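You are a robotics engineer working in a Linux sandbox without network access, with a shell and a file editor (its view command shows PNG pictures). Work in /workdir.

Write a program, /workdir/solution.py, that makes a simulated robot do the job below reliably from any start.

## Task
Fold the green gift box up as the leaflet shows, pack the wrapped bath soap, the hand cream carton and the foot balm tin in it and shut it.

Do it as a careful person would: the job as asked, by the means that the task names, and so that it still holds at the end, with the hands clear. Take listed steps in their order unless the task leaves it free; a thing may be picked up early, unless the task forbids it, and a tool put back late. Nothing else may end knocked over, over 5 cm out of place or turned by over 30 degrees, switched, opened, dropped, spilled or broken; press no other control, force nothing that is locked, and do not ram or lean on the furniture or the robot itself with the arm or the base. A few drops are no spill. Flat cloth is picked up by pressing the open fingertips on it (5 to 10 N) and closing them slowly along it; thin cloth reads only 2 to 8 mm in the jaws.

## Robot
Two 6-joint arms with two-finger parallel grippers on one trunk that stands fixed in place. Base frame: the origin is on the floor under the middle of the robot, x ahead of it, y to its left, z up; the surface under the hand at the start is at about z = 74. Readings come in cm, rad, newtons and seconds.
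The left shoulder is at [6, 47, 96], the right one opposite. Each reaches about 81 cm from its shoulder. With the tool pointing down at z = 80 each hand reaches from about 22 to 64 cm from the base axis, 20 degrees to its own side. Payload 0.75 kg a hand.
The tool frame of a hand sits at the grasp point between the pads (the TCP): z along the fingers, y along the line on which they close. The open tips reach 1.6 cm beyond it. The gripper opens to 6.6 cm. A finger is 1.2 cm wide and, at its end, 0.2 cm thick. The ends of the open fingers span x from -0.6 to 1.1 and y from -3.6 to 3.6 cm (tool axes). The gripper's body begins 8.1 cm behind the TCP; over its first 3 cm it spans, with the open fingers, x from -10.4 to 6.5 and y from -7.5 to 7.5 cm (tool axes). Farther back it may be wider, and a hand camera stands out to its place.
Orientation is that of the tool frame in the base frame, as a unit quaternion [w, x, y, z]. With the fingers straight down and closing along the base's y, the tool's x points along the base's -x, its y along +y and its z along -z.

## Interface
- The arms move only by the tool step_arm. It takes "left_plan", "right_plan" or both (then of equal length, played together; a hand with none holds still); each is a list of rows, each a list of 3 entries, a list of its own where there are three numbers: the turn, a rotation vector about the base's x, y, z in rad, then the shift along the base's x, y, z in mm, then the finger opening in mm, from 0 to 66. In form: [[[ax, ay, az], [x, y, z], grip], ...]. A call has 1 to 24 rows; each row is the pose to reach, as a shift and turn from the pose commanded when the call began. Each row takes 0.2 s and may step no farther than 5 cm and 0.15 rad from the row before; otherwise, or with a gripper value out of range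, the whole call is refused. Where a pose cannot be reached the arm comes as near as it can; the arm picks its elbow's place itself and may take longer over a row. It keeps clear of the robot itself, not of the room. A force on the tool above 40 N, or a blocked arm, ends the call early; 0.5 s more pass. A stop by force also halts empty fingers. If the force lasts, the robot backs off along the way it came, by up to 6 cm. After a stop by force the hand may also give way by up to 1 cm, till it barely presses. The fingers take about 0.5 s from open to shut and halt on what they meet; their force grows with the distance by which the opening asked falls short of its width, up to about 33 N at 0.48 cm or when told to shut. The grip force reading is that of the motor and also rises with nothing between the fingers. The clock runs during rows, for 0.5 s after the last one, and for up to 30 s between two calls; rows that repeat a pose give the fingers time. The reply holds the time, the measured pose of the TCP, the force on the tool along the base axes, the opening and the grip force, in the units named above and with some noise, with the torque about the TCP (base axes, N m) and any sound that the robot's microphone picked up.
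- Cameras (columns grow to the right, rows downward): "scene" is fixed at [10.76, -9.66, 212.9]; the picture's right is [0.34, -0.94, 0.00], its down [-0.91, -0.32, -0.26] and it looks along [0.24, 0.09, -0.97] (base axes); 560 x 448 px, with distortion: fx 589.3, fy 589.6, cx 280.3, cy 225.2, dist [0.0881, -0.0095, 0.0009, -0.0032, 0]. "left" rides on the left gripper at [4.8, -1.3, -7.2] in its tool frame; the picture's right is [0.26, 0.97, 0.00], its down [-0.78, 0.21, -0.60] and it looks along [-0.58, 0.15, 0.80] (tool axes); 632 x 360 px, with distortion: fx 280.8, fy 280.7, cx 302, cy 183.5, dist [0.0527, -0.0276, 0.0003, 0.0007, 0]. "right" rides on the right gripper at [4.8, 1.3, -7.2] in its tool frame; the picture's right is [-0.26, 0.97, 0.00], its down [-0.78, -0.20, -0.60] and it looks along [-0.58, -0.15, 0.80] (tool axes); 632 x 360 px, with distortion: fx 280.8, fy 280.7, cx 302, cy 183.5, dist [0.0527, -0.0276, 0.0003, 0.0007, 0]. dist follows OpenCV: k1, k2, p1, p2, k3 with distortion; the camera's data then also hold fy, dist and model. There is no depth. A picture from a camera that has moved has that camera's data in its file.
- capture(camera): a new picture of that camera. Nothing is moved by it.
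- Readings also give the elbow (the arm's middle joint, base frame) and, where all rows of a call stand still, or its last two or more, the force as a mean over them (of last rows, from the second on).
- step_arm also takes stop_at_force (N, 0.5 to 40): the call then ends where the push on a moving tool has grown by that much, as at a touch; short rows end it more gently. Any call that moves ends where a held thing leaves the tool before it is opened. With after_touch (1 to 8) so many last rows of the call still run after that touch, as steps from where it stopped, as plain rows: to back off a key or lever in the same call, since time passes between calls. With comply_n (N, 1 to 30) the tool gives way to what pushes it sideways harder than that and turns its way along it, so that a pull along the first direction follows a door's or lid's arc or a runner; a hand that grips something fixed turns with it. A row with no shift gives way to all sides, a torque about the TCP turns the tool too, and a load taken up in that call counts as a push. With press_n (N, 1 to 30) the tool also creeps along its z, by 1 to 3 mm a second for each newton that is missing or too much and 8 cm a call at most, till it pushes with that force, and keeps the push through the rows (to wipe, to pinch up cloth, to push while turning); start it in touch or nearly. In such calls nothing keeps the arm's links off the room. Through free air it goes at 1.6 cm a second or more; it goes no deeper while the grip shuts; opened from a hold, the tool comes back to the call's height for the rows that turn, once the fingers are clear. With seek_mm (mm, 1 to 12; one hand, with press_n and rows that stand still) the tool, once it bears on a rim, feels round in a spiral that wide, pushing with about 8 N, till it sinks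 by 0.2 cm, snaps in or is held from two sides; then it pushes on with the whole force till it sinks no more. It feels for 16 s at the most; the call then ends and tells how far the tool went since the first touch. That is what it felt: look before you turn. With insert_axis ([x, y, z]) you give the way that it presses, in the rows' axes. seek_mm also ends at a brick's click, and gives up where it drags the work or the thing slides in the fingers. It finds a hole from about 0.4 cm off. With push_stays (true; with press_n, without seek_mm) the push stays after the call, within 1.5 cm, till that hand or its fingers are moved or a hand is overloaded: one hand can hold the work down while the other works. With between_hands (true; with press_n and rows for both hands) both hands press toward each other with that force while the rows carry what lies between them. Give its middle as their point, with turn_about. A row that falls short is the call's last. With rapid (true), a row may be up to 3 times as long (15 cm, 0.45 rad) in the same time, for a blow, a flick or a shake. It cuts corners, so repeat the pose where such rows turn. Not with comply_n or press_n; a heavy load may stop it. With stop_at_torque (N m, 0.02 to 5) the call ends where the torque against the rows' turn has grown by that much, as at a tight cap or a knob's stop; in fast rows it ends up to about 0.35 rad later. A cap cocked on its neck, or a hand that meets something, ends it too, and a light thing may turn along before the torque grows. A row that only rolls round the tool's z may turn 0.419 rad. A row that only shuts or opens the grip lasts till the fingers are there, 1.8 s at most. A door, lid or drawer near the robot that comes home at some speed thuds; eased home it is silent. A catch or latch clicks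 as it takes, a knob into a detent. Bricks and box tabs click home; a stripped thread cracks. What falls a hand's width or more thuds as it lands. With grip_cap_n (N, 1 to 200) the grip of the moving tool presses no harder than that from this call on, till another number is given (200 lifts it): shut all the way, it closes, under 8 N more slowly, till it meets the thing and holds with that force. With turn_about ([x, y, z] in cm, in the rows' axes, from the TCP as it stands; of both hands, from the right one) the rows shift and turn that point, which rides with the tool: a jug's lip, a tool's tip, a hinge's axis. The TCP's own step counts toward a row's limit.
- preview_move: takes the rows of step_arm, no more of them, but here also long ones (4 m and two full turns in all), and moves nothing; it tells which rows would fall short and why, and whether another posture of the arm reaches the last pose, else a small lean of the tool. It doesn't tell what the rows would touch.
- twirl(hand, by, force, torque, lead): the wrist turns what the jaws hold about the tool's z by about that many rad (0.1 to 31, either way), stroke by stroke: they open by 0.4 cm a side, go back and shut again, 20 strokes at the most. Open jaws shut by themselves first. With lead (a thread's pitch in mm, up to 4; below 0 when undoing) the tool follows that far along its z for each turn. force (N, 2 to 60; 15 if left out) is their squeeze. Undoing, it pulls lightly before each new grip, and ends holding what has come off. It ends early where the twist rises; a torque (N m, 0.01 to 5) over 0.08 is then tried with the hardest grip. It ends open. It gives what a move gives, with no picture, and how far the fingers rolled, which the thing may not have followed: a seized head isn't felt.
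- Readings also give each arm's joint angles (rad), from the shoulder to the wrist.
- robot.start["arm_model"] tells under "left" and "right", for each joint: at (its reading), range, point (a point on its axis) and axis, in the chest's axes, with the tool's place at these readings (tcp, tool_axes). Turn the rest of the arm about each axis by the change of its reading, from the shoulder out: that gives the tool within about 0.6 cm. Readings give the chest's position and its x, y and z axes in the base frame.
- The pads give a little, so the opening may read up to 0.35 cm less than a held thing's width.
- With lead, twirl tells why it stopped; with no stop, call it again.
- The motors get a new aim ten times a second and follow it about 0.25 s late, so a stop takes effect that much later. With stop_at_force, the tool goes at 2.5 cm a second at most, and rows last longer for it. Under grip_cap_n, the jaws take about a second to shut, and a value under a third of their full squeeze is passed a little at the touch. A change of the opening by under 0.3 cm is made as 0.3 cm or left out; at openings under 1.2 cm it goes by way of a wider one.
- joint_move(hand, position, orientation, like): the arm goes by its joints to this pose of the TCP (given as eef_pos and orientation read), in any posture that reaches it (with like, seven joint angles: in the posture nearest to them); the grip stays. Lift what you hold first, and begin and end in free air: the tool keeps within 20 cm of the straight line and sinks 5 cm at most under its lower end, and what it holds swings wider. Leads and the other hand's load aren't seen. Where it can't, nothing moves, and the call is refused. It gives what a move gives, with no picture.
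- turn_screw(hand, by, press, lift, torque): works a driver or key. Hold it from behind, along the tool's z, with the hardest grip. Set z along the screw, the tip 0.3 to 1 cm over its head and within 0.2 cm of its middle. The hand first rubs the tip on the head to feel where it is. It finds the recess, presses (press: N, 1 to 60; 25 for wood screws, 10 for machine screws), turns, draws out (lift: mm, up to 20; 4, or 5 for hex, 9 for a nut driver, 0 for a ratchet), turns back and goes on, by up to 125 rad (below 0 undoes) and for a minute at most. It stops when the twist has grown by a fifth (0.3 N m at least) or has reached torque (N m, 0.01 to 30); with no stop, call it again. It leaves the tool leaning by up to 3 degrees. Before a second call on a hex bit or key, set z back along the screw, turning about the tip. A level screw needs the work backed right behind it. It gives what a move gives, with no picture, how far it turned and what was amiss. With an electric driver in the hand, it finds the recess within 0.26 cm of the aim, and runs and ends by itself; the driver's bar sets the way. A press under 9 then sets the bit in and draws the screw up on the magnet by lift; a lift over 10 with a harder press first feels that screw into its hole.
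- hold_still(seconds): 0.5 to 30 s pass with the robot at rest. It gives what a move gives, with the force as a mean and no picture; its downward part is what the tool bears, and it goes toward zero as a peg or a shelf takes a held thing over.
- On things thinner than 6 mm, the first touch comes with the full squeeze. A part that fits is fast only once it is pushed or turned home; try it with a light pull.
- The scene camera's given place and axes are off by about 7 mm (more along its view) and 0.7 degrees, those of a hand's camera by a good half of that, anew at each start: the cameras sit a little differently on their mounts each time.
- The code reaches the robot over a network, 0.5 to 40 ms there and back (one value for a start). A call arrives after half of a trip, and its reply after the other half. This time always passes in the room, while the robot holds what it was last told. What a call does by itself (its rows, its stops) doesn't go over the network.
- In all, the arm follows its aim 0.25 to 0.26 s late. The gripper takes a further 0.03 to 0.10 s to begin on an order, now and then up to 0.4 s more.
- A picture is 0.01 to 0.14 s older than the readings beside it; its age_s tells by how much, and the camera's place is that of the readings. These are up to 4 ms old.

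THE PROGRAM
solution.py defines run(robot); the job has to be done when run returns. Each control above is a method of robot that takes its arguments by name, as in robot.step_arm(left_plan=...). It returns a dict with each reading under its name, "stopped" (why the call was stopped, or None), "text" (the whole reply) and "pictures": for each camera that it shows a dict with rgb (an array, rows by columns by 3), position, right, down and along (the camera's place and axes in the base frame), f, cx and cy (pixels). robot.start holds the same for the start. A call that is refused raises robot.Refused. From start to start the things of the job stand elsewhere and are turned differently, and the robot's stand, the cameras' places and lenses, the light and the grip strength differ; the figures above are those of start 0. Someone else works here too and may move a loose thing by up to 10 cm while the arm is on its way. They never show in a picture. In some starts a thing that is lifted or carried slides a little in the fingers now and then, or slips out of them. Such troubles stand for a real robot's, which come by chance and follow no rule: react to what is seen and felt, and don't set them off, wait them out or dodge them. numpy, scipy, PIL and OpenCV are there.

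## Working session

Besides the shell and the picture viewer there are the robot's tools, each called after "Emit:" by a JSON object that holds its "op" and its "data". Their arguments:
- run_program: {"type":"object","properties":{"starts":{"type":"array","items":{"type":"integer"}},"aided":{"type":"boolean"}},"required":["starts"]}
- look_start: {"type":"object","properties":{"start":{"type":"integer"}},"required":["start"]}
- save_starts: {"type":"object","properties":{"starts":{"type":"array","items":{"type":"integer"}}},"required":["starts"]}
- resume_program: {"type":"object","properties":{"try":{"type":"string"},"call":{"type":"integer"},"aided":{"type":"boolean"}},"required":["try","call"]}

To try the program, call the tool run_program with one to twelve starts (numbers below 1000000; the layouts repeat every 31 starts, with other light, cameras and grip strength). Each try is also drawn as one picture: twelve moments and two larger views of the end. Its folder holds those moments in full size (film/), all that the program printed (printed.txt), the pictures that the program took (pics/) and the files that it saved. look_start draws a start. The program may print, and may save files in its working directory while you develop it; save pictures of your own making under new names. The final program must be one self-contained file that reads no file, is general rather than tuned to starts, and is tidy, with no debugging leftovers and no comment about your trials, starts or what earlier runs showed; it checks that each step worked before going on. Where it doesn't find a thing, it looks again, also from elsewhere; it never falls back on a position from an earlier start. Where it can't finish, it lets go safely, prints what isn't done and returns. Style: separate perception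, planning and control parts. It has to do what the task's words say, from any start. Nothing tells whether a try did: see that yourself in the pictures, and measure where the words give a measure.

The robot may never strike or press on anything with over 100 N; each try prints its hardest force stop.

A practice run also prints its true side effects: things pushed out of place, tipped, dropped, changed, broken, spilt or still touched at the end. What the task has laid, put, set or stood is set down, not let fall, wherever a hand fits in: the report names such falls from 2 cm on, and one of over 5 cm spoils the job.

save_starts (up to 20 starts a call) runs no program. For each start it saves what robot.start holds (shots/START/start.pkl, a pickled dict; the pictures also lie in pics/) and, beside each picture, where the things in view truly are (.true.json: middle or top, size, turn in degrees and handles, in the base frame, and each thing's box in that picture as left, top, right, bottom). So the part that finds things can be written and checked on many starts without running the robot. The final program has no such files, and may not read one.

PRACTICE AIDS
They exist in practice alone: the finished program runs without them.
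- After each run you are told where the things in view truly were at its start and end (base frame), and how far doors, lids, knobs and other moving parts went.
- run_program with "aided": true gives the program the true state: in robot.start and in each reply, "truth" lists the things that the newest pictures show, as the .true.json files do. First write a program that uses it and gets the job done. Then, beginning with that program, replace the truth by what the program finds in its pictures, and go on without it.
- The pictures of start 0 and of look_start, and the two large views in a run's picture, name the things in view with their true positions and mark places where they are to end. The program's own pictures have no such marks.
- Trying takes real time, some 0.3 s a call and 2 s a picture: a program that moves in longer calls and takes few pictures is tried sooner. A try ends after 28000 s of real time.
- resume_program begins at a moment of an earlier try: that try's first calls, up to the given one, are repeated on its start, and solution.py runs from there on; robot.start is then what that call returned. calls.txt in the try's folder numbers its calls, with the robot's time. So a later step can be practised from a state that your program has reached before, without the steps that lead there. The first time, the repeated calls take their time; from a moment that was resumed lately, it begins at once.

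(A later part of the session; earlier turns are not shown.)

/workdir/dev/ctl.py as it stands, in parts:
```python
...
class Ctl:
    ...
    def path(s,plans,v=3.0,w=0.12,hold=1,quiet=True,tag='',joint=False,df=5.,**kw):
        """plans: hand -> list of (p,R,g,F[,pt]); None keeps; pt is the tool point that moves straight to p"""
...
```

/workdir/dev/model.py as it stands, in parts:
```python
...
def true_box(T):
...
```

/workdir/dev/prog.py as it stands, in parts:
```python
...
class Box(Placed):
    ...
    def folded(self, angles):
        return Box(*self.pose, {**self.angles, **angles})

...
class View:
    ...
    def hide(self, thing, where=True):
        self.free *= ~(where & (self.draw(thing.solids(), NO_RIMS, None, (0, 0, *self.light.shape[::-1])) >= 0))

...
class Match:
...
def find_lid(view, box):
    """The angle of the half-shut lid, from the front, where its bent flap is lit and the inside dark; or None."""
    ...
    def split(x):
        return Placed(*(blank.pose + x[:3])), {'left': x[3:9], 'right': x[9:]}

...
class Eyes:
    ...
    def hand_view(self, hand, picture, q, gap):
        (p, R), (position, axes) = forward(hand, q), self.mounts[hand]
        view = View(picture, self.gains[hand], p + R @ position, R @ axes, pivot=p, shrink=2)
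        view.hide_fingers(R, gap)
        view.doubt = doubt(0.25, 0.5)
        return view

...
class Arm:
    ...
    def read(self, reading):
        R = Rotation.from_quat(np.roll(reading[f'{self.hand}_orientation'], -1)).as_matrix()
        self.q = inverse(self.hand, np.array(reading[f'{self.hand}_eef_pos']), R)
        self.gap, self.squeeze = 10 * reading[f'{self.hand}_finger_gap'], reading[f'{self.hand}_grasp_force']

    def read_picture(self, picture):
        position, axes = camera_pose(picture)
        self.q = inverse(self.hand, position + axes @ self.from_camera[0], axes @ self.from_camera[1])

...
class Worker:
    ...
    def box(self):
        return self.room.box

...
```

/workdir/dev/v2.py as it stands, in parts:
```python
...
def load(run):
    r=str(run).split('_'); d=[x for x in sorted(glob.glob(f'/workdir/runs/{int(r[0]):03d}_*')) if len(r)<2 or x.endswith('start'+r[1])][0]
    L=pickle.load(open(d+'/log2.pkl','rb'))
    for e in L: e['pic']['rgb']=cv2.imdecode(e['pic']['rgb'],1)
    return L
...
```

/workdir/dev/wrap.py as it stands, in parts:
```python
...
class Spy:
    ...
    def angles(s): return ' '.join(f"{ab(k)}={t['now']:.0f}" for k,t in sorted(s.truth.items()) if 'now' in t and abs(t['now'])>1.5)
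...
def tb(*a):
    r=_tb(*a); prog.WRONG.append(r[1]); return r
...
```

```bash
cd /workdir; cat src/c_see.py
```

```text
# ---------------------------------------------------------------- perception

NO_RIMS = np.zeros((0, 4, 3))
GLARE = 560
CARD_COLOUR = np.array([0.283, 0.42, 0.297])
LEFT_MOUNT = (np.array([4.83, -1.28, -7.2]),
              np.array([[0.2563, -0.7757, -0.5768], [0.9666, 0.2057, 0.1528], [0.0002, -0.5967, 0.8025]]))
MOUNTS = {'left': LEFT_MOUNT,
          'right': (LEFT_MOUNT[0] * [1, -1, 1], LEFT_MOUNT[1] * np.outer([1, -1, 1], [-1, 1, 1]))}


def doubt(cm, deg):
    """Standard deviations of a pose's shift and rotation vector."""
    return np.r_[[cm] * 3, [np.radians(deg)] * 3]


def camera_pose(picture):
    return np.array(picture['position']), np.c_[picture['right'], picture['down'], picture['along']]


def colour_gains(pictures):
    """Channel gains that give the card its known colour, or None if no card shows."""
    rgb = np.vstack([p['rgb'][::3, ::3].reshape(-1, 3) for p in pictures]).astype(float)
    card = rgb[(rgb[:, 1] - rgb[:, 0] > 0.085 * (rgb.sum(1) + 15)) & (rgb[:, 1] > 60)]
    if len(card) < 100:
        return None
    return CARD_COLOUR / np.median(card / card.sum(1, keepdims=True), axis=0)


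class View:
    """An undistorted picture, the colours of its pixels and the camera that took it.

    `error` is a small move of the camera about `pivot` that a fit may find, and `doubt`
    says how large it is expected to be.  A hand camera's pivot is the tool's point.
    """

    def __init__(self, picture, gains, position, axes, pivot=None, shrink=1):
        K = np.array([[picture['f'], 0, picture['cx']], [0, picture['fy'], picture['cy']], [0, 0, 1.]])
        rgb = cv2.undistort(np.asarray(picture['rgb']), K, np.array(picture['dist'], float))
        rgb = cv2.resize(rgb.astype(np.float32), None, fx=1 / shrink, fy=1 / shrink, interpolation=cv2.INTER_AREA)
        self.focus, self.centre = np.diag(K)[:2] / shrink, (K[:2, 2] + 0.5) / shrink - 0.5
        self.position, self.axes = position, axes
        self.pivot = position if pivot is None else pivot
        self.error, self.doubt = np.zeros(6), np.zeros(6)
        red, green, blue = np.moveaxis(cv2.GaussianBlur(rgb, (0, 0), 0.5) * np.float32(gains), -1, 0)
        self.light = red + green + blue + 15
        self.green = (green - red) / self.light
        self.yellow = (red + green - 2 * blue) / 2 / self.light
        self.vivid = 0.476 * self.green + 0.879 * self.yellow
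        self.free = np.ones(self.light.shape, np.float32)

    def camera(self, error=None):
        error = self.error if error is None else error
        R = from_rotvec(error[3:])
        return self.pivot + error[:3] + R @ (self.position - self.pivot), R @ self.axes

    def project(self, points, error=None):
        position, axes = self.camera(error)
        local = (points - position) @ axes
        return local[..., :2] / np.maximum(local[..., 2:], 0.3) * self.focus + self.centre

    def on_level(self, pixels, z=TABLE):
        """Where the rays of these pixels meet a level plane."""
        position, axes = self.camera()
        flat = (np.asarray(pixels, float) - self.centre) / self.focus
        rays = np.concatenate([flat, np.ones_like(flat[..., :1])], -1) @ axes.T
        return position + rays * (z - position[2]) / np.minimum(rays[..., 2:], -0.05)

    def hide_fingers(self, R, gap):
        """Leave out what the fingers cover, since they mirror the colours around them."""
        finger = np.array([(-0.3, -0.1, 1.7), (0.95, -0.1, 1.7), (0.95, 0.35, 1.7), (-0.3, 0.35, 1.7),
                           (-1.6, 0, -1.9), (1.6, 0, -1.4), (1.6, 1.6, -1.4), (-1.6, 2, -1.9),
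                           (-3.2, 0, -5), (-3.2, 5, -5), (2.6, 4.5, -4.5), (2.2, 0, -4.5)])
        for side in (-1, 1):
            points = self.pivot + ((finger + Y * gap / 20) * (1, side, 1)) @ R.T
            cv2.fillConvexPoly(self.free, cv2.convexHull(self.project(points).astype(np.int32)), 0)

    def hide(self, thing, where=True):
        self.free *= ~(where & (self.draw(thing.solids(), NO_RIMS, None, (0, 0, *self.light.shape[::-1])) >= 0))

    def card_evidence(self):
        """Per pixel: +1 for green card to -1 for table or cut edge, and how much that counts."""
        return (np.clip((self.green - 0.005) / 0.09, -1, 1),
                np.clip((self.vivid - 0.06) / 0.025, 0, 1) * np.clip(self.light / 30 - 2, 0, 1) * self.free)

    def wood(self):
        return (self.green < -0.055) & (self.vivid > 0.07) & (self.light > 130)

    def draw(self, solids, rims, error, window):
        """The picture these pieces would give within a window: +1 on them, -1 beside them."""
        fine, (x0, y0, x1, y1) = 3, window
        position, axes = self.camera(error)
        canvas = np.zeros(((y1 - y0) * fine, (x1 - x0) * fine), np.uint8)

        def pixels(local):
            spots = local[..., :2] / local[..., 2:] * self.focus + self.centre - (x0, y0)
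            return np.round(((spots + 0.5) * fine - 0.5) * 8).astype(np.int32)

        for solid in solids:
            a = (solid - position) @ axes
            if a[..., 2].min() < 1:
                b = np.roll(a, 1, axis=1)
                cut = (a[..., 2] < 1) != (b[..., 2] < 1)
                share = (1 - a[cut][:, 2:]) / (b[cut] - a[cut])[:, 2:]
                a = np.vstack([a[a[..., 2] >= 1], a[cut] + share * (b[cut] - a[cut])])
            if a.size:
                cv2.fillConvexPoly(canvas, cv2.convexHull(pixels(a.reshape(-1, 3))), 255, shift=3)
        local = (rims - position) @ axes
        cv2.fillPoly(canvas, list(pixels(local[local[..., 2].min(1) > 1])), 0, shift=3)
        return cv2.resize(canvas, (x1 - x0, y1 - y0), interpolation=cv2.INTER_AREA).astype(np.float32) / 127.5 - 1


class Match:
    """Compares drawings of one thing with the evidence in one view."""

    def __init__(self, view, evidence, thing, border):
        self.view = view
        points = np.vstack([solid.reshape(-1, 3) for solid in thing.solids()])
        spots, size = view.project(points), np.array(view.light.shape[::-1])
        x0, y0 = np.clip(spots.min(0) - border, 0, size - 8).astype(int)
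        x1, y1 = np.clip(spots.max(0) + border, (x0 + 8, y0 + 8), size).astype(int)
        self.window = (x0, y0, x1, y1)
        self.seen, self.weight = (layer[y0:y1, x0:x1].astype(np.float32) for layer in evidence)
        self.range = np.percentile(norm(points - view.position), 20)

    def sight(self, thing):
        return thing.rims_in_sight(self.view.camera()[0]) if isinstance(thing, Box) else None

    def residual(self, thing, sight, error=None, blur=0.7):
        rims = NO_RIMS if sight is None else thing.rims()[sight]
        drawn = cv2.GaussianBlur(self.view.draw(thing.solids(), rims, error, self.window), (0, 0), 0.7)
        misfit = (drawn - self.seen) * self.weight
        if blur >= 2:
            misfit = cv2.resize(misfit, None, fx=1 / blur, fy=1 / blur, interpolation=cv2.INTER_AREA)
        return cv2.GaussianBlur(misfit, (0, 0), 1.2 if blur >= 2 else blur).ravel()

    def cost(self, thing):
        """The misfit, as an area at the thing's distance."""
        return float(np.square(self.residual(thing, self.sight(thing)) * self.range / self.view.focus[0]).sum())


def wrong_share(matches, thing):
    """The share of the thing's area on which drawings and pictures disagree; 1 if it is hardly seen."""
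    areas = [(m.weight * (m.seen > 0)).sum() for m in matches]
    shares = [(np.abs(m.residual(thing, m.sight(thing))) > 1.2).sum() / area
              for m, area in zip(matches, areas) if area > 40]
    return np.mean(shares) if shares else 1.


def align(matches, build, spread, lever, blurs):
    """Fit the numbers x of a thing `build(x)`, and the views' errors, to the pictures.

    x starts from zero with standard deviations `spread`; a unit of x moves the thing's
    edges by about `lever` cm.  Returns x and the information matrix of the whole fit.
    """
    count = len(spread)
    sigma = np.concatenate([spread] + [np.maximum(m.view.doubt, 1e-7) for m in matches])
    x = np.concatenate([np.zeros(count)] + [m.view.error for m in matches])
    for blur in blurs:
        information, pull = np.diag(sigma ** -2.), -x / sigma ** 2 * (sigma > 1e-6)
        thing = build(x[:count])
        for i, match in enumerate(matches):
            own = np.arange(6) + count + 6 * i
            columns = [k for k in [*range(count), *own] if sigma[k] > 1e-6]
            sight, step = match.sight(thing), 0.6 * max(blur, 1) * match.range / match.view.focus[0]
            levers = np.r_[lever, np.tile([1, 1, 1] + [match.range] * 3, len(matches))]

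            def residual(k=0, by=0.):
                z = x + by * (np.arange(len(x)) == k)
                return match.residual(build(z[:count]) if by and k < count else thing, sight, z[own], blur)

            J = np.array([(residual(k, step / levers[k]) - residual(k, -step / levers[k])) * levers[k] / 2 / step
                          for k in columns], float)
            information[np.ix_(columns, columns)] += 0.15 * J @ J.T
            pull[columns] -= 0.15 * J @ residual()
        x = x + np.linalg.solve(information, pull)
        for i, match in enumerate(matches):
            match.view.error = x[count + 6 * i:count + 6 * i + 6]
    return x[:count], information


def fit_pose(matches, thing, cm, deg, blurs):
    x, _ = align(matches, lambda x: thing.moved(thing.pose + x), [cm, cm, deg], [1, 1, 0.2], blurs)
    return thing.moved(thing.pose + x)


def search_box(views, box, yaws):
    """The place and turn, anywhere on the table, at which the box best covers the green."""
    xs, ys = np.arange(-20., 100), np.arange(-80., 100)
    grid = np.stack(np.meshgrid(xs, ys, [TABLE]), -1)[:, :, 0]
    plans = [cv2.remap(np.multiply(*view.card_evidence()).astype(np.float32),
                       view.project(grid).astype(np.float32), None, cv2.INTER_LINEAR) for view in views]
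    best = []
    for yaw in yaws:
        cover = 0
        for view, plan in zip(views, plans):
            stamp = np.zeros((101, 101), np.float32)
            for solid in box.moved((*box.pose[:2], yaw)).solids():
                shadow = view.on_level(view.project(solid.reshape(-1, 3)))[:, :2] - box.pose[:2] + 50
                cv2.fillConvexPoly(stamp, cv2.convexHull(np.round(shadow * 8).astype(np.int32)), 1, shift=3)
            cover = cover + cv2.filter2D(plan, -1, stamp, borderType=cv2.BORDER_CONSTANT)
        _, score, _, (column, row) = cv2.minMaxLoc(cover)
        best.append((score, xs[column], ys[row], yaw))
    return box.moved(max(best)[1:])


def track_box(views, box, hinges, drift):
    """Refit the box after it may have drifted; `hinges` gives the range each named one may be in.

    The first view is the scene camera's.  Also returns the share of the green that does not fit.
    """
    for view in views:
        view.error = np.zeros(6)
    matches = [Match(view, view.card_evidence(), box, 40) for view in views]
    box = fit_pose(matches[:1], box, drift, 3 * drift, (6, 3, 3, 2) if drift > 1 else (3, 2))
    names = list(hinges)

    def cost(box):
        return sum(match.cost(box) for match in matches)

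    if any(PANELS[name].parent in names for name in names) and len(names) < 4:
        coarse = [np.arange(*hinges[name], 3. + 6 * len(names)) for name in names]
        box = min([box] + [box.folded(dict(zip(names, angles))) for angles in itertools.product(*coarse)], key=cost)
    for name in names * min(len(names), 2):
        box = min([box.folded({name: angle}) for angle in np.arange(*hinges[name], 3.)], key=cost)

    def build(x):
        return Box(*(box.pose + x[:3]), {**box.angles, **{n: box.angles[n] + d for n, d in zip(names, x[3:])}})

    x, _ = align(matches, build, [0.5, 0.5, 1.5] + [6] * len(names), [1, 1, 0.2] + [0.1] * len(names),
                 (4, 3, 2, 2, 1, 1, 0.7))
    return build(x), wrong_share(matches, build(x))


def find_lid(view, box):
    """The angle of the half-shut lid, from the front, where its bent flap is lit and the inside dark; or None."""
    view.hide(Outsides(box, view.position, 'front wall', 'wall top'))
    green = (view.green > 0.05) & (view.free > 0)
    lit = green & (view.light > max(0.5 * np.percentile(np.r_[view.light[green], 0], 90), 80))
    match = Match(view, (2. * lit - 1, view.free), box, 200)
    covers = {angle: Outsides(box.folded({'lid': angle}), view.position, 'lid', 'lid flap') for angle in range(44, 76)}
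    angle = min(covers, key=lambda angle: match.cost(covers[angle]))
    return angle if wrong_share([match], covers[angle]) < 0.35 else None


def find_mount(hand, pictures, gap):
    """How a hand camera really sits, from the edges of the fingers in its pictures."""
    inner, inner_root = np.array([-0.14, -0.05, 1.61]), np.array([-1.38, 0.29, -1.9])
    outer, outer_root = np.array([0.81, 0.23, 1.61]), np.array([1.44, 1.45, -1.4])
    edges = [(inner, inner_root, np.linspace(0.06, 0.95, 10)), (outer, outer_root, np.linspace(0.06, 0.8, 10)),
             (inner, np.array([0.81, -0.04, 1.61]), np.linspace(0.25, 0.75, 4))]
    middle = (inner + inner_root + outer + outer_root) / 4
    spots, ahead, within = np.moveaxis(np.array([
        (np.array([a + (b - a) * t, a + (b - a) * (t + 0.01), middle]) + Y * gap / 20) * (1, side, 1)
        for side in (1, -1) for a, b, shares in edges for t in shares]), 1, 0)
    views = [View(picture, np.ones(3), *MOUNTS[hand]) for picture in pictures]
    lights, view, sigma = [gaussian_filter(v.light / 3, 0.6) for v in views], views[0], doubt(0.35, 0.23)
    for reach in (28, 20, 10, 5, 3, 3):
        pixels = view.project(spots)
        normals = (view.project(ahead) - pixels)[:, ::-1] * (1, -1)
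        normals *= (np.sign(((pixels - view.project(within)) * normals).sum(1)) / norm(normals))[:, None]
        steps = np.arange(-reach, reach + 0.01, 0.5)
        lines = pixels[:, None] + steps[:, None] * normals[:, None]
        found = []
        for light in lights:
            level = map_coordinates(light, [lines[..., 1], lines[..., 0]], order=1, mode='nearest')
            rise = level[:, 2:] - level[:, :-2]
            peak = (rise / (level[:, 1:-1] + 20)).argmax(1)[:, None]
            weight = np.maximum(rise, 0) ** 2 * (np.abs(np.arange(rise.shape[1]) - peak) < 4) + 1e-9
            found.append((weight @ steps[1:-1] / weight.sum(1), np.take_along_axis(rise, peak, 1)[:, 0] > 4))

        def misfit(error):
            shift = ((view.project(spots, error) - pixels) * normals).sum(1)
            return np.concatenate([(shift - edge) * clear * 2 for edge, clear in found] + [error / sigma])

        view.error = least_squares(misfit, view.error, loss='soft_l1', f_scale=2, x_scale=sigma).x
    return view.camera()


def sight_tool(view, R, blank):
    """The tool's pose in the flat blank's axes as one picture gives it, with a weight matrix."""
    view.doubt = doubt(1.5, 5)
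    match = Match(view, view.card_evidence(), blank, 80)
    _, information = align([match], lambda x: blank, [], [], (14, 14, 10, 10, 6, 6, 3, 3, 2, 1, 1, 0.7))
    if wrong_share([match], blank) > 0.03:
        return None
    spread = np.linalg.inv(information) + np.diag(doubt(0.12, 0.25) ** 2)
    return (blank.to_local(view.pivot + view.error[:3]), blank.R.T @ from_rotvec(view.error[3:]) @ R,
            np.linalg.cholesky(np.linalg.inv(spread)).T)


def solve_offsets(sightings, blank):
    """The joints' zero errors and the blank's pose that agree best with all sightings."""
    sigma = np.r_[1.5, 1.5, 1., np.tile(np.radians([4, 2.3, 2.3, 6, 3, 6]), 2)]

    def split(x):
        return Placed(*(blank.pose + x[:3])), {'left': x[3:9], 'right': x[9:]}

    def misfit(x):
        place, offsets = split(x)
        errors = [x / sigma]
        for hand, q, (p_seen, R_seen, weight) in sightings:
            p, R = forward(hand, q + offsets[hand])
            errors.append(weight @ np.r_[p - place.to_base(p_seen), to_rotvec(R @ (place.R @ R_seen).T)])
        return np.concatenate(errors)

    place, offsets = split(least_squares(misfit, np.zeros(15), loss='soft_l1', f_scale=1.5, x_scale=sigma).x)
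    return blank.moved(place.pose), offsets


def blobs(mask, closing):
    """The outlines of a mask's patches, the largest first."""
    mask = cv2.morphologyEx(mask.astype(np.uint8), cv2.MORPH_CLOSE, np.ones((closing, closing), np.uint8))
    return sorted(cv2.findContours(mask, cv2.RETR_EXTERNAL, cv2.CHAIN_APPROX_NONE)[0], key=cv2.contourArea)[::-1]


def filled(view, outline):
    return cv2.fillConvexPoly(np.zeros(view.light.shape, np.float32), cv2.convexHull(outline), 1)


class Tabletop:
    """The part of the table that has been seen, as a convex outline; a hand's camera counts where it looks steeply."""

    def __init__(self, scene, *hand_views):
        patches = []
        for view in (scene, *hand_views):
            top = binary_opening((view.wood() | (view.green > 0.08)) & (view.free > 0), np.ones((5, 5)))
            for outline in blobs(top, 3):
                if cv2.contourArea(outline) > 2500:
                    spots = view.on_level(np.argwhere(view.wood() & top & (filled(view, outline) > 0))[:, ::-1])
                    steep = norm((spots - view.position) * FLAT) < 1.7 * (view.position[2] - TABLE)
                    patches.append(spots if view is scene else spots[steep])
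        spots = np.vstack([patch[:, :2] for patch in patches if len(patch) and np.median(patch[:, 0]) > 20])
        self.outline = cv2.convexHull(spots.astype(np.float32))[:, 0].astype(float)

    def inside(self, points):
        """How far within the edge points are."""
        along = np.roll(self.outline, -1, 0) - self.outline
        inward = along[:, ::-1] * (-1, 1) / norm(along)[:, None]
        return (points[..., :2] @ inward.T - (self.outline * inward).sum(1)).min(-1)


def pale(view):
    """Pixels that are as light as paper, judged by the table's wood."""
    paper = 1.2 * np.median(view.light[view.wood()]) if view.wood().any() else 400
    return (view.light > paper) & (np.abs(view.green + 0.015) < 0.04) & (view.yellow < 0.115)


def find_leaflet(views):
    """The pose in which the sheet best covers paper and its margin does not, or None."""
    def patch(across, heights):
        return np.array([(z * Leaflet.SLOPE - (z == 0) * 1.2, y, z) for y in across for z in heights])

    sheet = patch(np.linspace(-20, 20, 13), (1, 2.5, 8, 14, 20, 25))
    margin = np.vstack([patch(np.linspace(-20, 20, 21), (0,)), patch((-22.2, 22.2), np.linspace(1, 25, 12))])
    points, shares = np.vstack([sheet, margin]), np.r_[[1 / len(sheet)] * len(sheet), [-1 / len(margin)] * len(margin)]
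    papers = [cv2.morphologyEx(pale(v).astype(np.float32), cv2.MORPH_CLOSE, np.ones((9, 9))) for v in views]
    best, reach = np.array([68., 8., 0.]), np.array([32., 52., 60.])
    for step, blur in ((2.5, 4), (1., 2), (0.4, 1)):
        axes = [np.arange(-r, r + 0.01, s) + b for b, r, s in zip(best, reach, (step, step, 3 * step))]
        poses = np.stack(np.meshgrid(*axes), -1).reshape(-1, 3).astype(np.float32)
        spots = points @ np.swapaxes(turn(UP, poses[:, 2]), 1, 2) + np.c_[poses[:, :2], [TABLE] * len(poses)][:, None]
        score = 0
        for view, paper in zip(views, papers):
            evidence = cv2.GaussianBlur((paper - view.wood()) * view.free, (0, 0), blur)
            score += cv2.remap(evidence, view.project(spots).astype(np.float32), None, cv2.INTER_LINEAR) @ shares
        best, reach = poses[score.argmax()], 2 * np.array([step, step, 3 * step])
    return Leaflet(*best) if score.max() > 0.6 else None


def good_masks(view, name):
    """The pixels of a good's colour; and the same with the glare beside them, if there is any."""
    if name == 'tin':
        mask = (view.yellow < -0.035) & (view.green > 0.015) & (view.light > 120)
    elif name == 'carton':
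        mask = (view.green < -0.015 - np.maximum(view.vivid, 0.015)) & (view.vivid < 0.045) & (view.light > 170)
    else:
        mask = pale(view) & (view.yellow > 0.03)
    mask = binary_opening(mask & (view.free > 0), np.ones((2, 2)))
    glare = (view.light > GLARE) & (view.vivid < 0.03) & (view.free > 0)
    grown = binary_propagation(mask, mask=mask | glare)
    return [mask, grown] if grown.sum() > 1.1 * mask.sum() else [mask]


def find_good(view, name, allowed):
    """A good's pose from its colour and outline, or None; `allowed(point)` limits where."""
    closing = max(3, int(0.9 * view.focus[0] / (view.position[2] - TABLE)))
    found = []
    for outline in (outline for mask in good_masks(view, name) for outline in blobs(mask, closing)[:8]):
        top = view.on_level(outline[:, 0], TABLE + GOOD_HEIGHT)[:, :2].astype(np.float32)
        middle, (a, b), yaw = cv2.minAreaRect(top)
        good = Good(name, *middle, yaw if a > b else yaw + 90)
        if not 0.35 < a * b / good.length / good.width < 3 or not allowed(good.origin):
            continue
        patch = filled(view, outline)
        around = (cv2.dilate(patch, np.ones((4 * closing + 1,) * 2)) - patch) * view.free * (view.light > 100)
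        if (around * (view.wood() | (view.green > 0.05))).sum() < 0.3 * around.sum():
            continue
        evidence = (2 * patch - 1, np.maximum(patch, (view.vivid > 0.07) | (name == 'tin')) * view.free)
        match = Match(view, evidence, good, 25)
        for shade in (0, GOOD_HEIGHT)[:1 + (name == 'soap')]:
            fit = fit_pose([match], Good(name, *good.pose, shade), 3, 1e-7 if name == 'tin' else 30, (3, 3, 2, 2, 1, 1))
            found.append((wrong_share([match], fit), fit))
    share, good = min(found, key=lambda f: f[0], default=(1, None))
    return good if share < 0.2 else None


class Eyes:
    """What is known of the cameras; turns their pictures into views."""

    def __init__(self, pictures):
        self.scene = camera_pose(pictures['scene'])
        self.mounts, self.gains = dict(MOUNTS), dict.fromkeys(pictures, np.ones(3))
        for camera, picture in pictures.items():
            self.balance(camera, [picture])

    def balance(self, camera, pictures):
        gains = colour_gains(pictures)
        if gains is not None:
            self.gains[camera] = gains

    def scene_view(self, picture):
        return View(picture, self.gains['scene'], *self.scene)

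    def hand_view(self, hand, picture, q, gap):
        (p, R), (position, axes) = forward(hand, q), self.mounts[hand]
        view = View(picture, self.gains[hand], p + R @ position, R @ axes, pivot=p, shrink=2)
        view.hide_fingers(R, gap)
        view.doubt = doubt(0.25, 0.5)
        return view

    def calibrate(self, shots, scene, blank, leaflet):
        """From pictures of the flat blank, find the cameras' places; returns the blank and the joints' errors.

        Each shot is a hand, its joint readings and its picture, taken with open fingers.
        """
        for hand in HANDS:
            pictures = [picture for taker, _, picture in shots if taker == hand]
            self.balance(hand, pictures)
            self.mounts[hand] = find_mount(hand, pictures, 66)
        offsets = dict.fromkeys(HANDS, np.zeros(6))
        for _ in range(3):
            sightings = []
            for hand, q, picture in shots:
                view = self.hand_view(hand, picture, q + offsets[hand], 66)
                view.hide(leaflet)
                sighting = sight_tool(view, forward(hand, q + offsets[hand])[1], blank)
                sightings += [(hand, q, sighting)] if sighting else []
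            blank, offsets = solve_offsets(sightings, blank)
        if min(sum(taker == hand for taker, *_ in sightings) for hand in HANDS) < 3:
            raise Setback('the hand cameras do not show the flat box clearly')
        scene.doubt = doubt(0.8, 0.7)
        align([Match(scene, scene.card_evidence(), blank, 40)], lambda x: blank, [], [], (6, 6, 3, 3, 2, 1, 1, 0.7))
        self.scene = scene.camera()
        return blank, offsets
```

```bash
cd /workdir; cat dev/v2.py dev/st.py; python3 dev/v2.py 128_start374 "[315,316,319,320]" 2 1.2
```

```text
import sys,pickle,glob,cv2,numpy as np; sys.path.insert(0,'/workdir/dev')
from view import montage,bright
def load(run):
    r=str(run).split('_'); d=[x for x in sorted(glob.glob(f'/workdir/runs/{int(r[0]):03d}_*')) if len(r)<2 or x.endswith('start'+r[1])][0]
    L=pickle.load(open(d+'/log2.pkl','rb'))
    for e in L: e['pic']['rgb']=cv2.imdecode(e['pic']['rgb'],1)
    return L
if __name__=='__main__':
    L=load(sys.argv[1]); sel=eval(sys.argv[2]); cols=int(sys.argv[3]) if len(sys.argv)>3 else 3; sc=float(sys.argv[4]) if len(sys.argv)>4 else 0.7
    ims=[]
    for e in L:
        if e['n'] not in sel: continue
        im=e['pic']['rgb'][:,:,::-1]
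        if e['cam']!='scene': im=im[::-1,::-1]
        else: im=im[60:420]
        im=bright(im.copy()); cv2.putText(im,f"#{e['n']} {e['cam']} {e['tag']}",(4,18),0,0.6,(0,255,255),2); ims.append(im)
    montage(ims,cols,sc)
"""load the checkpointed state of a run: st(run,start,step) -> job-like"""
import sys,pickle,glob; sys.path.insert(0,'/workdir/dev')
from wrap import *
def st(run,start,step):
    d=glob.glob(f'/workdir/runs/{run:03d}_*start{start}')[0]
    marks=pickle.load(open(d+'/marks.pkl','rb'))
    job=Dev.__new__(Dev); job.hands=Hands.__new__(Hands)
    if step>20:
        e=[e for e in pickle.load(open(d+'/log2.pkl','rb')) if e['n']==step][0]
        s=pickle.loads(e['state']); s[1].box=e.get('box',s[1].box); job.eyes,job.room,job.hands.arms=s; job.truth=e['truth']
        job.__dict__.update(pickle.loads(marks[max(k for k,v in marks.items() if v[0]<=step)][1])[4])
    else:
        job.eyes,job.room,job.hands.arms,job.truth,extra=pickle.loads(marks[step][1]); job.__dict__.update(extra)
    return jobTraceback (most recent call last):
  File "/workdir/dev/v2.py", line 9, in <module>
    L=load(sys.argv[1]); sel=eval(sys.argv[2]); cols=int(sys.argv[3]) if len(sys.argv)>3 else 3; sc=float(sys.argv[4]) if len(sys.argv)>4 else 0.7
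  File "/workdir/dev/v2.py", line 4, in load
    r=str(run).split('_'); d=[x for x in sorted(glob.glob(f'/workdir/runs/{int(r[0]):03d}_*')) if len(r)<2 or x.endswith('start'+r[1])][0]
                             ~~~~~~~~~~~~~~~~~~~~~~~~~~~~~~~~~~~~~~~~~~~~~~~~~~~~~~~~~~~~~~~~~~~~~~~~~~~~~~~~~~~~~~~~~~~~~~~~~~~~~~~~~~^^^
IndexError: list index out of range
```

View /workdir/tmp/v.png

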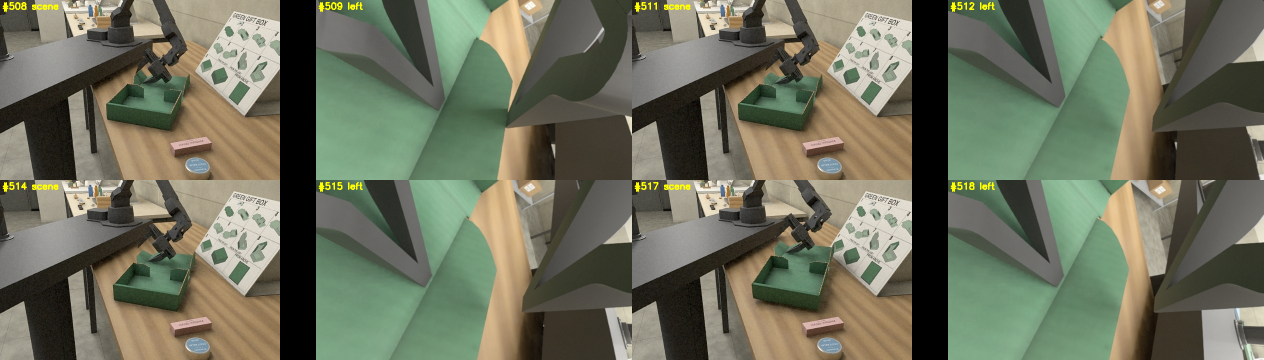

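```bash
cd /workdir; python3 dev/v2.py 128_374 "[315,316,319,320]" 2 1.0
```

```text
(no output)
```

View /workdir/tmp/v.png

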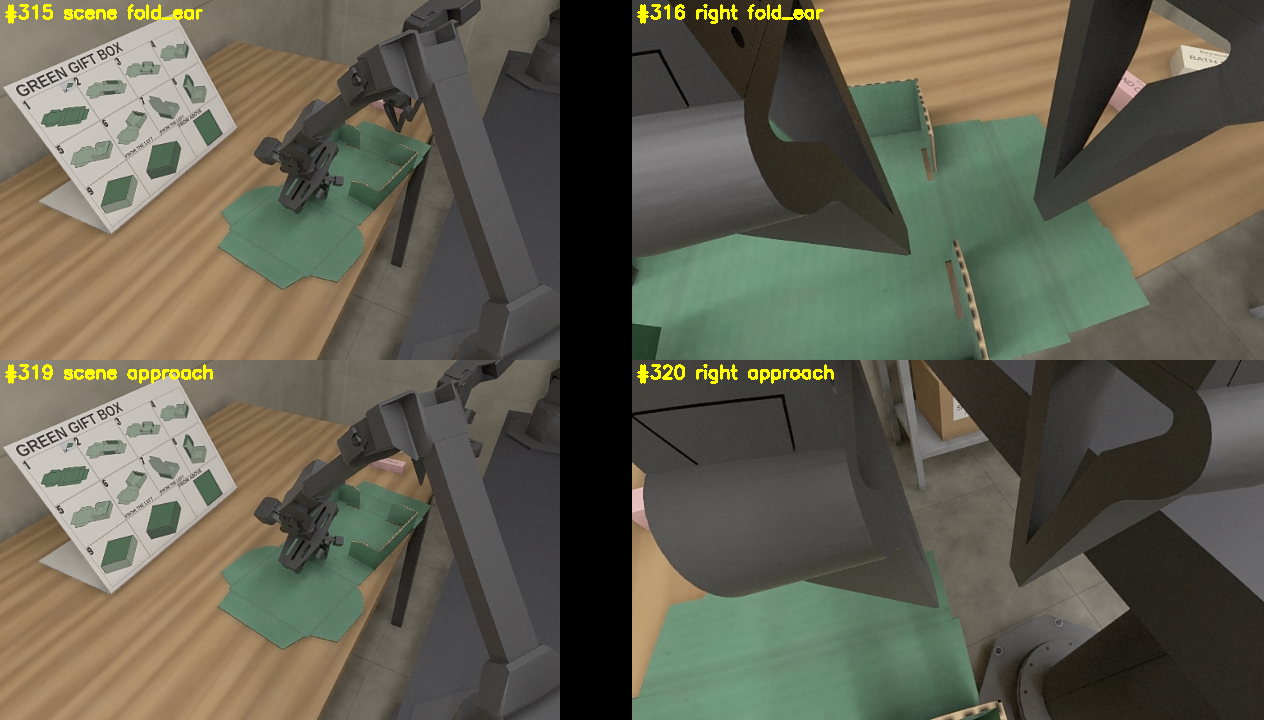

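```bash
cd /workdir; cat > dev/herr.py <<'EOF'
import re,glob,sys,collections,numpy as np
E=collections.defaultdict(list)
for run in sys.argv[1:]:
  for d in sorted(glob.glob(f'runs/{run}_*')):
    try: L=open(d+'/log.txt').read().split('\n')
    except: continue
    for l in L:
        m=re.match(r'  #(\d+) (\w+) (\w*) ?\[',l)
        if not m: continue
        for k,a,b in re.findall(r'(\w+)=(-?\d+)/(-?\d+)',l): E[(m.group(2),k[1:] if k[0] in 'lr' and len(k)>1 and k!='lf' else k)].append((int(a)-int(b),d[5:],m.group(1),k,a,b))
for k,v in sorted(E.items()):
    e=np.array([x[0] for x in v]); bad=[x for x in v if abs(x[0])>12]
    print(k,len(v),'med %.0f p90 %.0f'%(np.median(e),np.percentile(abs(e),90)),'bad',len(bad),[f'{x[1][:3]}_{x[1][-3:]}#{x[2]}:{x[4]}/{x[5]}' for x in bad[:5]])
EOF
python3 dev/herr.py 121 124 128
```

```text
('approach', 'be') 104 med 1 p90 4 bad 3 ['124_369#38:-27/0', '124_372#112:-18/0', '128_378#111:-27/0']
('approach', 'bw') 99 med -3 p90 16 bad 18 ['121_355#513:10/23', '121_356#559:5/22', '121_358#525:6/21', '121_362#589:5/23', '124_367#633:4/22']
('approach', 'fe') 117 med 1 p90 93 bad 16 ['121_349#376:94/-21', '121_349#399:90/-21', '121_349#421:81/-21', '121_349#443:89/-21', '121_349#465:90/-21']
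('approach', 'fw') 57 med 2 p90 6 bad 2 ['121_356#327:20/35', '128_376#280:4/30']
('approach', 'iw') 57 med -1 p90 32 bad 22 ['121_356#305:3/24', '121_356#327:-6/26', '121_357#421:38/18', '121_362#374:22/4', '124_365#361:47/24']
('approach', 'l') 99 med 4 p90 22 bad 26 ['121_355#513:17/-1', '121_356#559:22/-1', '121_357#626:15/-1', '121_358#525:19/-1', '121_362#589:24/-1']
('approach', 'lf') 19 med 1 p90 5 bad 0 []
('approach', 'lw') 48 med 0 p90 6 bad 0 []
('approach', 's') 56 med -1 p90 4 bad 1 ['124_367#84:25/0']
('approach', 'wt') 57 med -4 p90 36 bad 24 ['121_356#305:17/3', '121_356#327:46/5', '121_357#421:0/17', '121_362#374:19/36', '124_365#330:25/39']
('bend', 'be') 243 med 1 p90 6 bad 9 ['124_369#56:-27/0', '124_369#66:-24/0', '124_369#78:-27/0', '124_369#92:-18/0', '128_378#120:-27/0']
('bend', 'fe') 243 med 1 p90 5 bad 10 ['121_349#77:15/-3', '121_349#283:14/-21', '121_349#293:16/-21', '121_349#303:13/-21', '121_355#47:-14/0']
('bend', 'lf') 55 med 0 p90 3 bad 1 ['128_365#664:51/23']
('bend', 'lw') 182 med -2 p90 6 bad 0 []
('bend', 's') 243 med 0 p90 3 bad 1 ['124_367#92:26/0']
('fold_ear', 'be') 48 med 0 p90 1 bad 0 []
('fold_ear', 'fe') 45 med 0 p90 3 bad 1 ['128_374#316:-5/90']
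('fold_ear', 's') 93 med 0 p90 2 bad 0 []
('persist', 'be') 10 med 0 p90 4 bad 0 []
('persist', 'bw') 14 med -1 p90 7 bad 1 ['128_365#993:69/46']
('persist', 'fe') 24 med 1 p90 107 bad 7 ['128_374#334:-17/90', '128_374#361:-17/90', '128_374#388:-16/90', '128_374#415:-20/90', '128_374#441:-16/90']
('persist', 'fw') 19 med 3 p90 6 bad 0 []
('persist', 'iw') 19 med 15 p90 37 bad 14 ['121_356#343:77/62', '121_358#353:108/93', '124_365#347:-1/24', '124_365#376:85/58', '124_365#406:84/58']
('persist', 'l') 14 med 0 p90 11 bad 1 ['128_365#993:-1/26']
('persist', 'lf') 1 med -15 p90 15 bad 1 ['128_377#549:2/17']
('persist', 'lw') 15 med -9 p90 20 bad 7 ['124_366#518:16/36', '124_366#519:16/36', '124_366#520:16/36', '124_366#521:16/36', '124_366#522:16/36']
('persist', 's') 17 med -1 p90 3 bad 0 []
('persist', 'wt') 19 med -25 p90 46 bad 11 ['124_365#376:7/38', '124_365#406:2/37', '124_365#437:5/37', '124_365#464:-3/37', '124_365#493:-3/37']
```

```bash
cd /workdir; python3 dev/v2.py 128_365 "[829,830,831,832,833,834,835,836,837,857,858,859,860]" 2 1.0; python3 - <<'EOF'
import sys; sys.path.insert(0,'dev')
from v2 import load
print([(e['n'],e['cam'],e['tag']) for e in load('128_365') if 812<e['n']<870])
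EOF
```

```text
[(814, 'scene', 'approach'), (815, 'right', 'approach'), (822, 'scene', 'approach'), (823, 'left', 'approach'), (829, 'right', ''), (838, 'scene', 'persist'), (840, 'scene', 'approach'), (841, 'right', 'approach'), (843, 'scene', 'approach'), (844, 'right', 'approach'), (850, 'scene', 'approach'), (851, 'left', 'approach'), (857, 'right', ''), (866, 'scene', 'persist'), (868, 'scene', 'approach'), (869, 'right', 'approach')]
```

View /workdir/tmp/v.png

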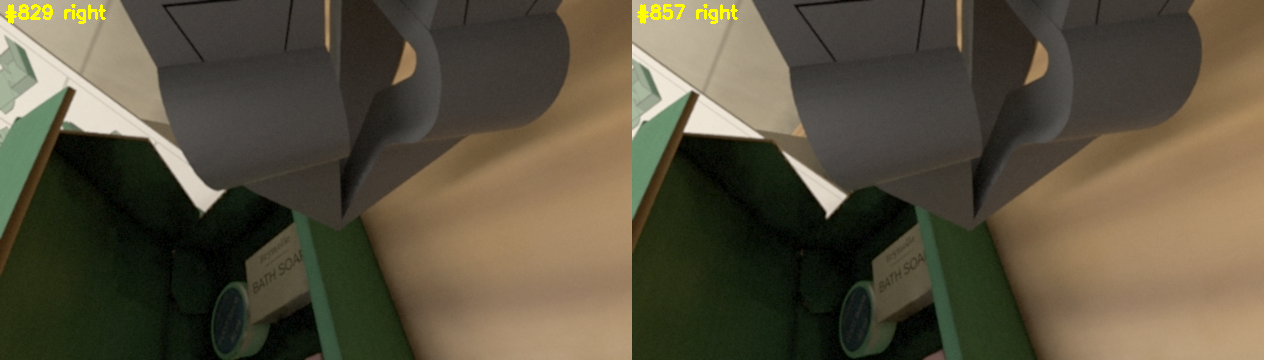

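```bash
cd /workdir; cat > dev/lidtest.py <<'EOF'
import sys,pickle,glob; sys.path.insert(0,'/workdir/dev')
from wrap import *
from view import montage,bright
def cases(runs):
  for run in runs:
    for d in sorted(glob.glob(f'/workdir/runs/{run}_*')):
        try: L=pickle.load(open(d+'/log2.pkl','rb')); marks=pickle.load(open(d+'/marks.pkl','rb'))
        except: continue
        if 17 not in marks: continue
        for i,e in enumerate(L):
            if e['n']>marks[17][0] and e['cam']=='right' and e['tag']=='' and L[i-1]['cam']=='left':
                e['pic']['rgb']=cv2.imdecode(e['pic']['rgb'],1)
                eyes,room,arms=pickle.loads(e['state']); a=arms['right']; a.read_picture(e['pic'])
                v=eyes.hand_view('right',e['pic'],a.q+a.offsets,a.gap); v.hide(room.leaflet)
                yield d[-12:],e,v,room,a
if __name__=='__main__':
    for name,e,v,room,a in cases(sys.argv[1:]):
        T=e['truth']; tb=model.true_box(T)
        r=find_lid(v,room.box.folded({'back wall':90}))
        print(name,e['n'],r,'true bw %.0f l %.0f lf %.0f'%tuple(T[k]['now'] for k in('back wall','lid','lid flap')),'believed lf %.0f'%room.box.angles['lid flap'],room.box.pose,'e',room.box.pose-np.r_[tb.c[:2],np.degrees(tb.a)],e['n']-T['green gift box']['n'],e['n']-T['lid']['n'])
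EOF
python3 dev/lidtest.py 124 128; grep -n "class LidPush" -A75 src/d_plan.py
```

```text
124_start367 740 47 true bw 90 l 48 lf 69 believed lf 71 [36.1 -0.2 -9.1] e [ 0.8 -0.7 -0.4] 0 0
124_start368 611 52 true bw 90 l 53 lf 69 believed lf 70 [36.6  1.3 -8.5] e [ 0.6 -0.1 -0.2] 0 0
124_start369 694 56 true bw 90 l 56 lf 71 believed lf 71 [35.2  0.2 -8.6] e [0.3 0.1 0. ] 0 0
124_start370 704 60 true bw 90 l 60 lf 69 believed lf 71 [39.9  0.3  0.5] e [ 0.5  0.3 -0.2] 0 0
124_start371 732 57 true bw 90 l 57 lf 70 believed lf 72 [ 35.6   1.1 -10.1] e [ 0.  -0.1 -0.2] 0 0
124_start372 601 61 true bw 90 l 62 lf 70 believed lf 71 [35.   1.2 -4.8] e [ 0.   0.2 -0.1] 0 0
128_start365 829 None true bw 90 l 45 lf 62 believed lf 61 [42.9  2.3 11.1] e [-0.3  0.9 -0.4] 0 0
128_start365 857 None true bw 90 l 45 lf 62 believed lf 61 [43.1  0.4 10.7] e [-0.4  0.8 -0.3] 0 0
128_start365 883 None true bw 90 l 46 lf 62 believed lf 61 [43.4 -0.6 10.5] e [-0.4  0.9 -0.4] 0 0
128_start365 908 None true bw 90 l 49 lf 62 believed lf 61 [43.7 -1.9 10.8] e [-0.3  0.9 -0.2] 0 0
128_start365 932 None true bw 90 l 48 lf 62 believed lf 61 [43.8 -3.  10.9] e [-0.4  0.8 -0. ] 0 0
128_start365 956 None true bw 90 l 47 lf 62 believed lf 61 [44.  -4.3 11.6] e [-0.3  0.9 -0.1] 0 0
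128_start365 982 52 true bw 90 l 51 lf 62 believed lf 61 [43.9 -5.5 12.1] e [-0.4  0.7 -0.3] 0 0
128_start365 1008 50 true bw 90 l 50 lf 62 believed lf 61 [44.1 -6.2 12.6] e [-0.4  0.9 -0.1] 0 0
128_start366 738 None true bw 90 l 45 lf 72 believed lf 75 [43.2  2.6  9.2] e [-0.3  0.3 -0.3] 0 0
128_start366 764 None true bw 90 l 43 lf 72 believed lf 75 [43.8  0.1  9.7] e [-0.2  0.2  0.2] 0 0
128_start366 791 None true bw 90 l 42 lf 72 believed lf 75 [44.  -1.  10.2] e [-0.2  0.1  0.3] 0 0
128_start366 816 None true bw 90 l 48 lf 72 believed lf 75 [44.1 -2.1 10.2] e [-0.3  0.1 -0. ] 0 0
128_start366 841 None true bw 90 l 52 lf 72 believed lf 75 [44.3 -3.  10.3] e [-0.2  0.  -0. ] 0 0
128_start366 867 None true bw 90 l 55 lf 72 believed lf 75 [44.4 -3.8 10.2] e [-0.3  0.1 -0.2] 0 0
128_start366 893 None true bw 90 l 56 lf 72 believed lf 75 [44.6 -4.7 10.5] e [-0.3  0.  -0.1] 0 0
128_start366 919 56 true bw 90 l 58 lf 72 believed lf 75 [44.7 -5.2 10.4] e [-0.3  0.1 -0.1] 0 0
128_start373 796 56 true bw 90 l 58 lf 70 believed lf 71 [35.4  1.4 -9.6] e [-0.3 -0.1 -0.2] 0 0
128_start375 730 57 true bw 90 l 57 lf 70 believed lf 71 [ 39.3  -1.2 -12.1] e [-0.  -0.4 -0.5] 0 0
128_start376 603 52 true bw 90 l 52 lf 70 believed lf 73 [37.4  2.3 -6.8] e [ 0.3 -0.1 -0.6] 0 0
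128_start377 698 65 true bw 90 l 65 lf 69 believed lf 70 [35.4 -0.3 -7.8] e [ 0.4 -0.  -0.1] 0 0
128_start378 709 58 true bw 90 l 58 lf 70 believed lf 70 [35.3  0.3 -9.1] e [-0.3 -0.2 -0.8] 0 0
208:class LidPush(Plan):
209-    """Pushes the lid from behind with the left hand."""
210-    STYLES = ((1, -1),)
211-
212-    def lay_out(self, sign):
213-        self.sign, self.back = sign, self.box.R[:, 1]
214-        under = self.way(9, 12, 13, 2.6, 55)
215-        return 'left', [under.shifted(13 * self.back + 12 * UP), under.shifted(6.5 * self.back + 3.5 * UP), under,
216-                        self.way(96, 15, 4.3, 0.2, 52), self.straddle(54), self.straddle(85)]
217-
218-    def axes(self, tilt):
219-        return tool_axes(lean(-self.back, tilt), self.sign * self.back)
220-
221-    def way(self, wall, lid, up, behind, tilt):
222-        """The shut fingers `up` cm from the lid's crease and `behind` its outside."""
223-        box = self.box.folded({'back wall': wall, 'lid': lid})
224-        return Way(box.on('lid', (0, 13.96 + up, -behind)) + 0.2 * UP, self.axes(tilt), 0, None, TIPS)
225-
226-    def straddle(self, lid, forward=0., down=0.):
227-        """One finger on the lid and the other behind the back wall."""
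228-        tip = self.way(90, lid, 4.3, CARD / 2, 0).p
229-        tilt = np.clip(34 + (70 - lid) * 0.55, 22, 50)
230-        gap = min((8.85 - self.box.to_local(tip)[1]) / cos(tilt) * 10, 66)
231-        return Way(tip, self.axes(tilt), gap, -forward * self.back - down * UP, fingertip(-self.sign, gap))
232-
233-
234-class Tuck(Plan):
235-    """Steadies the front wall, then guides the lid's flap in, with the right hand's shut fingers."""
236-    STYLES = ((1, -1),)
237-
238-    def lay_out(self, sign):
239-        self.back = self.box.R[:, 1]
240-        self.R = tool_axes(lean(self.back, 45), sign * self.back)
241-        return 'right', [self.way(-10, 12), self.way(-8.6, 5.7), self.way(-12, 7), self.way(-5.5, 5.7)]
242-
243-    def way(self, y, z):
244-        return Way(self.box.at(0, y, z), self.R, 0, None, TIPS)
245-
246-    def on_flap(self, lid, flap, before=0., push=0.):
247-        """The fingertips on the outside of the flap, by its free edge."""
248-        box = self.box.folded({'back wall': 89, 'lid': lid, 'lid flap': flap})
249-        return Way(box.on('lid flap', (0, 34.5, -CARD / 2 - before)), self.R, 0, push * self.back, TIPS)
250-
251-
252-class Carry(Plan):
253-    """Takes the box by a side that stands."""
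254-    STYLES = (HANDS, (1, -1), (0, -4, 4), (0, -20, 20))
255-
256-    def lay_out(self, name, hand, sign, along, slant):
257-        panel, R = PANELS[name], self.box.frames[name][0]
258-        fingers = R @ (Y * sin(slant) - panel.outward * cos(slant))
259-        self.way = Way(self.box.on(name, panel.crease + 3.6 * panel.outward + along * Y),
260-                       tool_axes(fingers, sign * R[:, 2]), 30, None, TIPS)
261-        self.liking = -0.01 * abs(slant) - 0.03 * abs(along)
262-        return hand, [self.way.shifted(7 * UP), self.way]
263-
264-
265-class Drag(Plan):
266-    """Slides the flat blank with both fingertips on its floor."""
267-    STYLES = (HANDS, (1, -1), range(0, 360, 45), (0, 20, 35))
268-
269-    def lay_out(self, hand, sign, heading, tilt):
270-        towards = self.box.R @ turn(UP, heading) @ X
271-        R = tool_axes(lean(towards, tilt), sign * np.cross(UP, towards))
272-        self.way, self.liking = Way(self.box.at(0, 0, CARD), R, 66, None, TIPS), -0.01 * tilt
273-        return hand, [self.way.shifted(8 * UP), self.way]
274-
275-
276-class Transfer:
277-    """Takes a good across its width and sets it down as `target`, on the table or in a box.
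278-
279-    Into a box it is lowered a little too far back and then brought forward, so that it lands on nothing.
280-    """
281-
282-    def __init__(self, good, target, box, hand, sign, slant):
283-        self.good, self.target, self.box, self.hand, self.style = good, target, box, hand, (hand, sign, slant)
```

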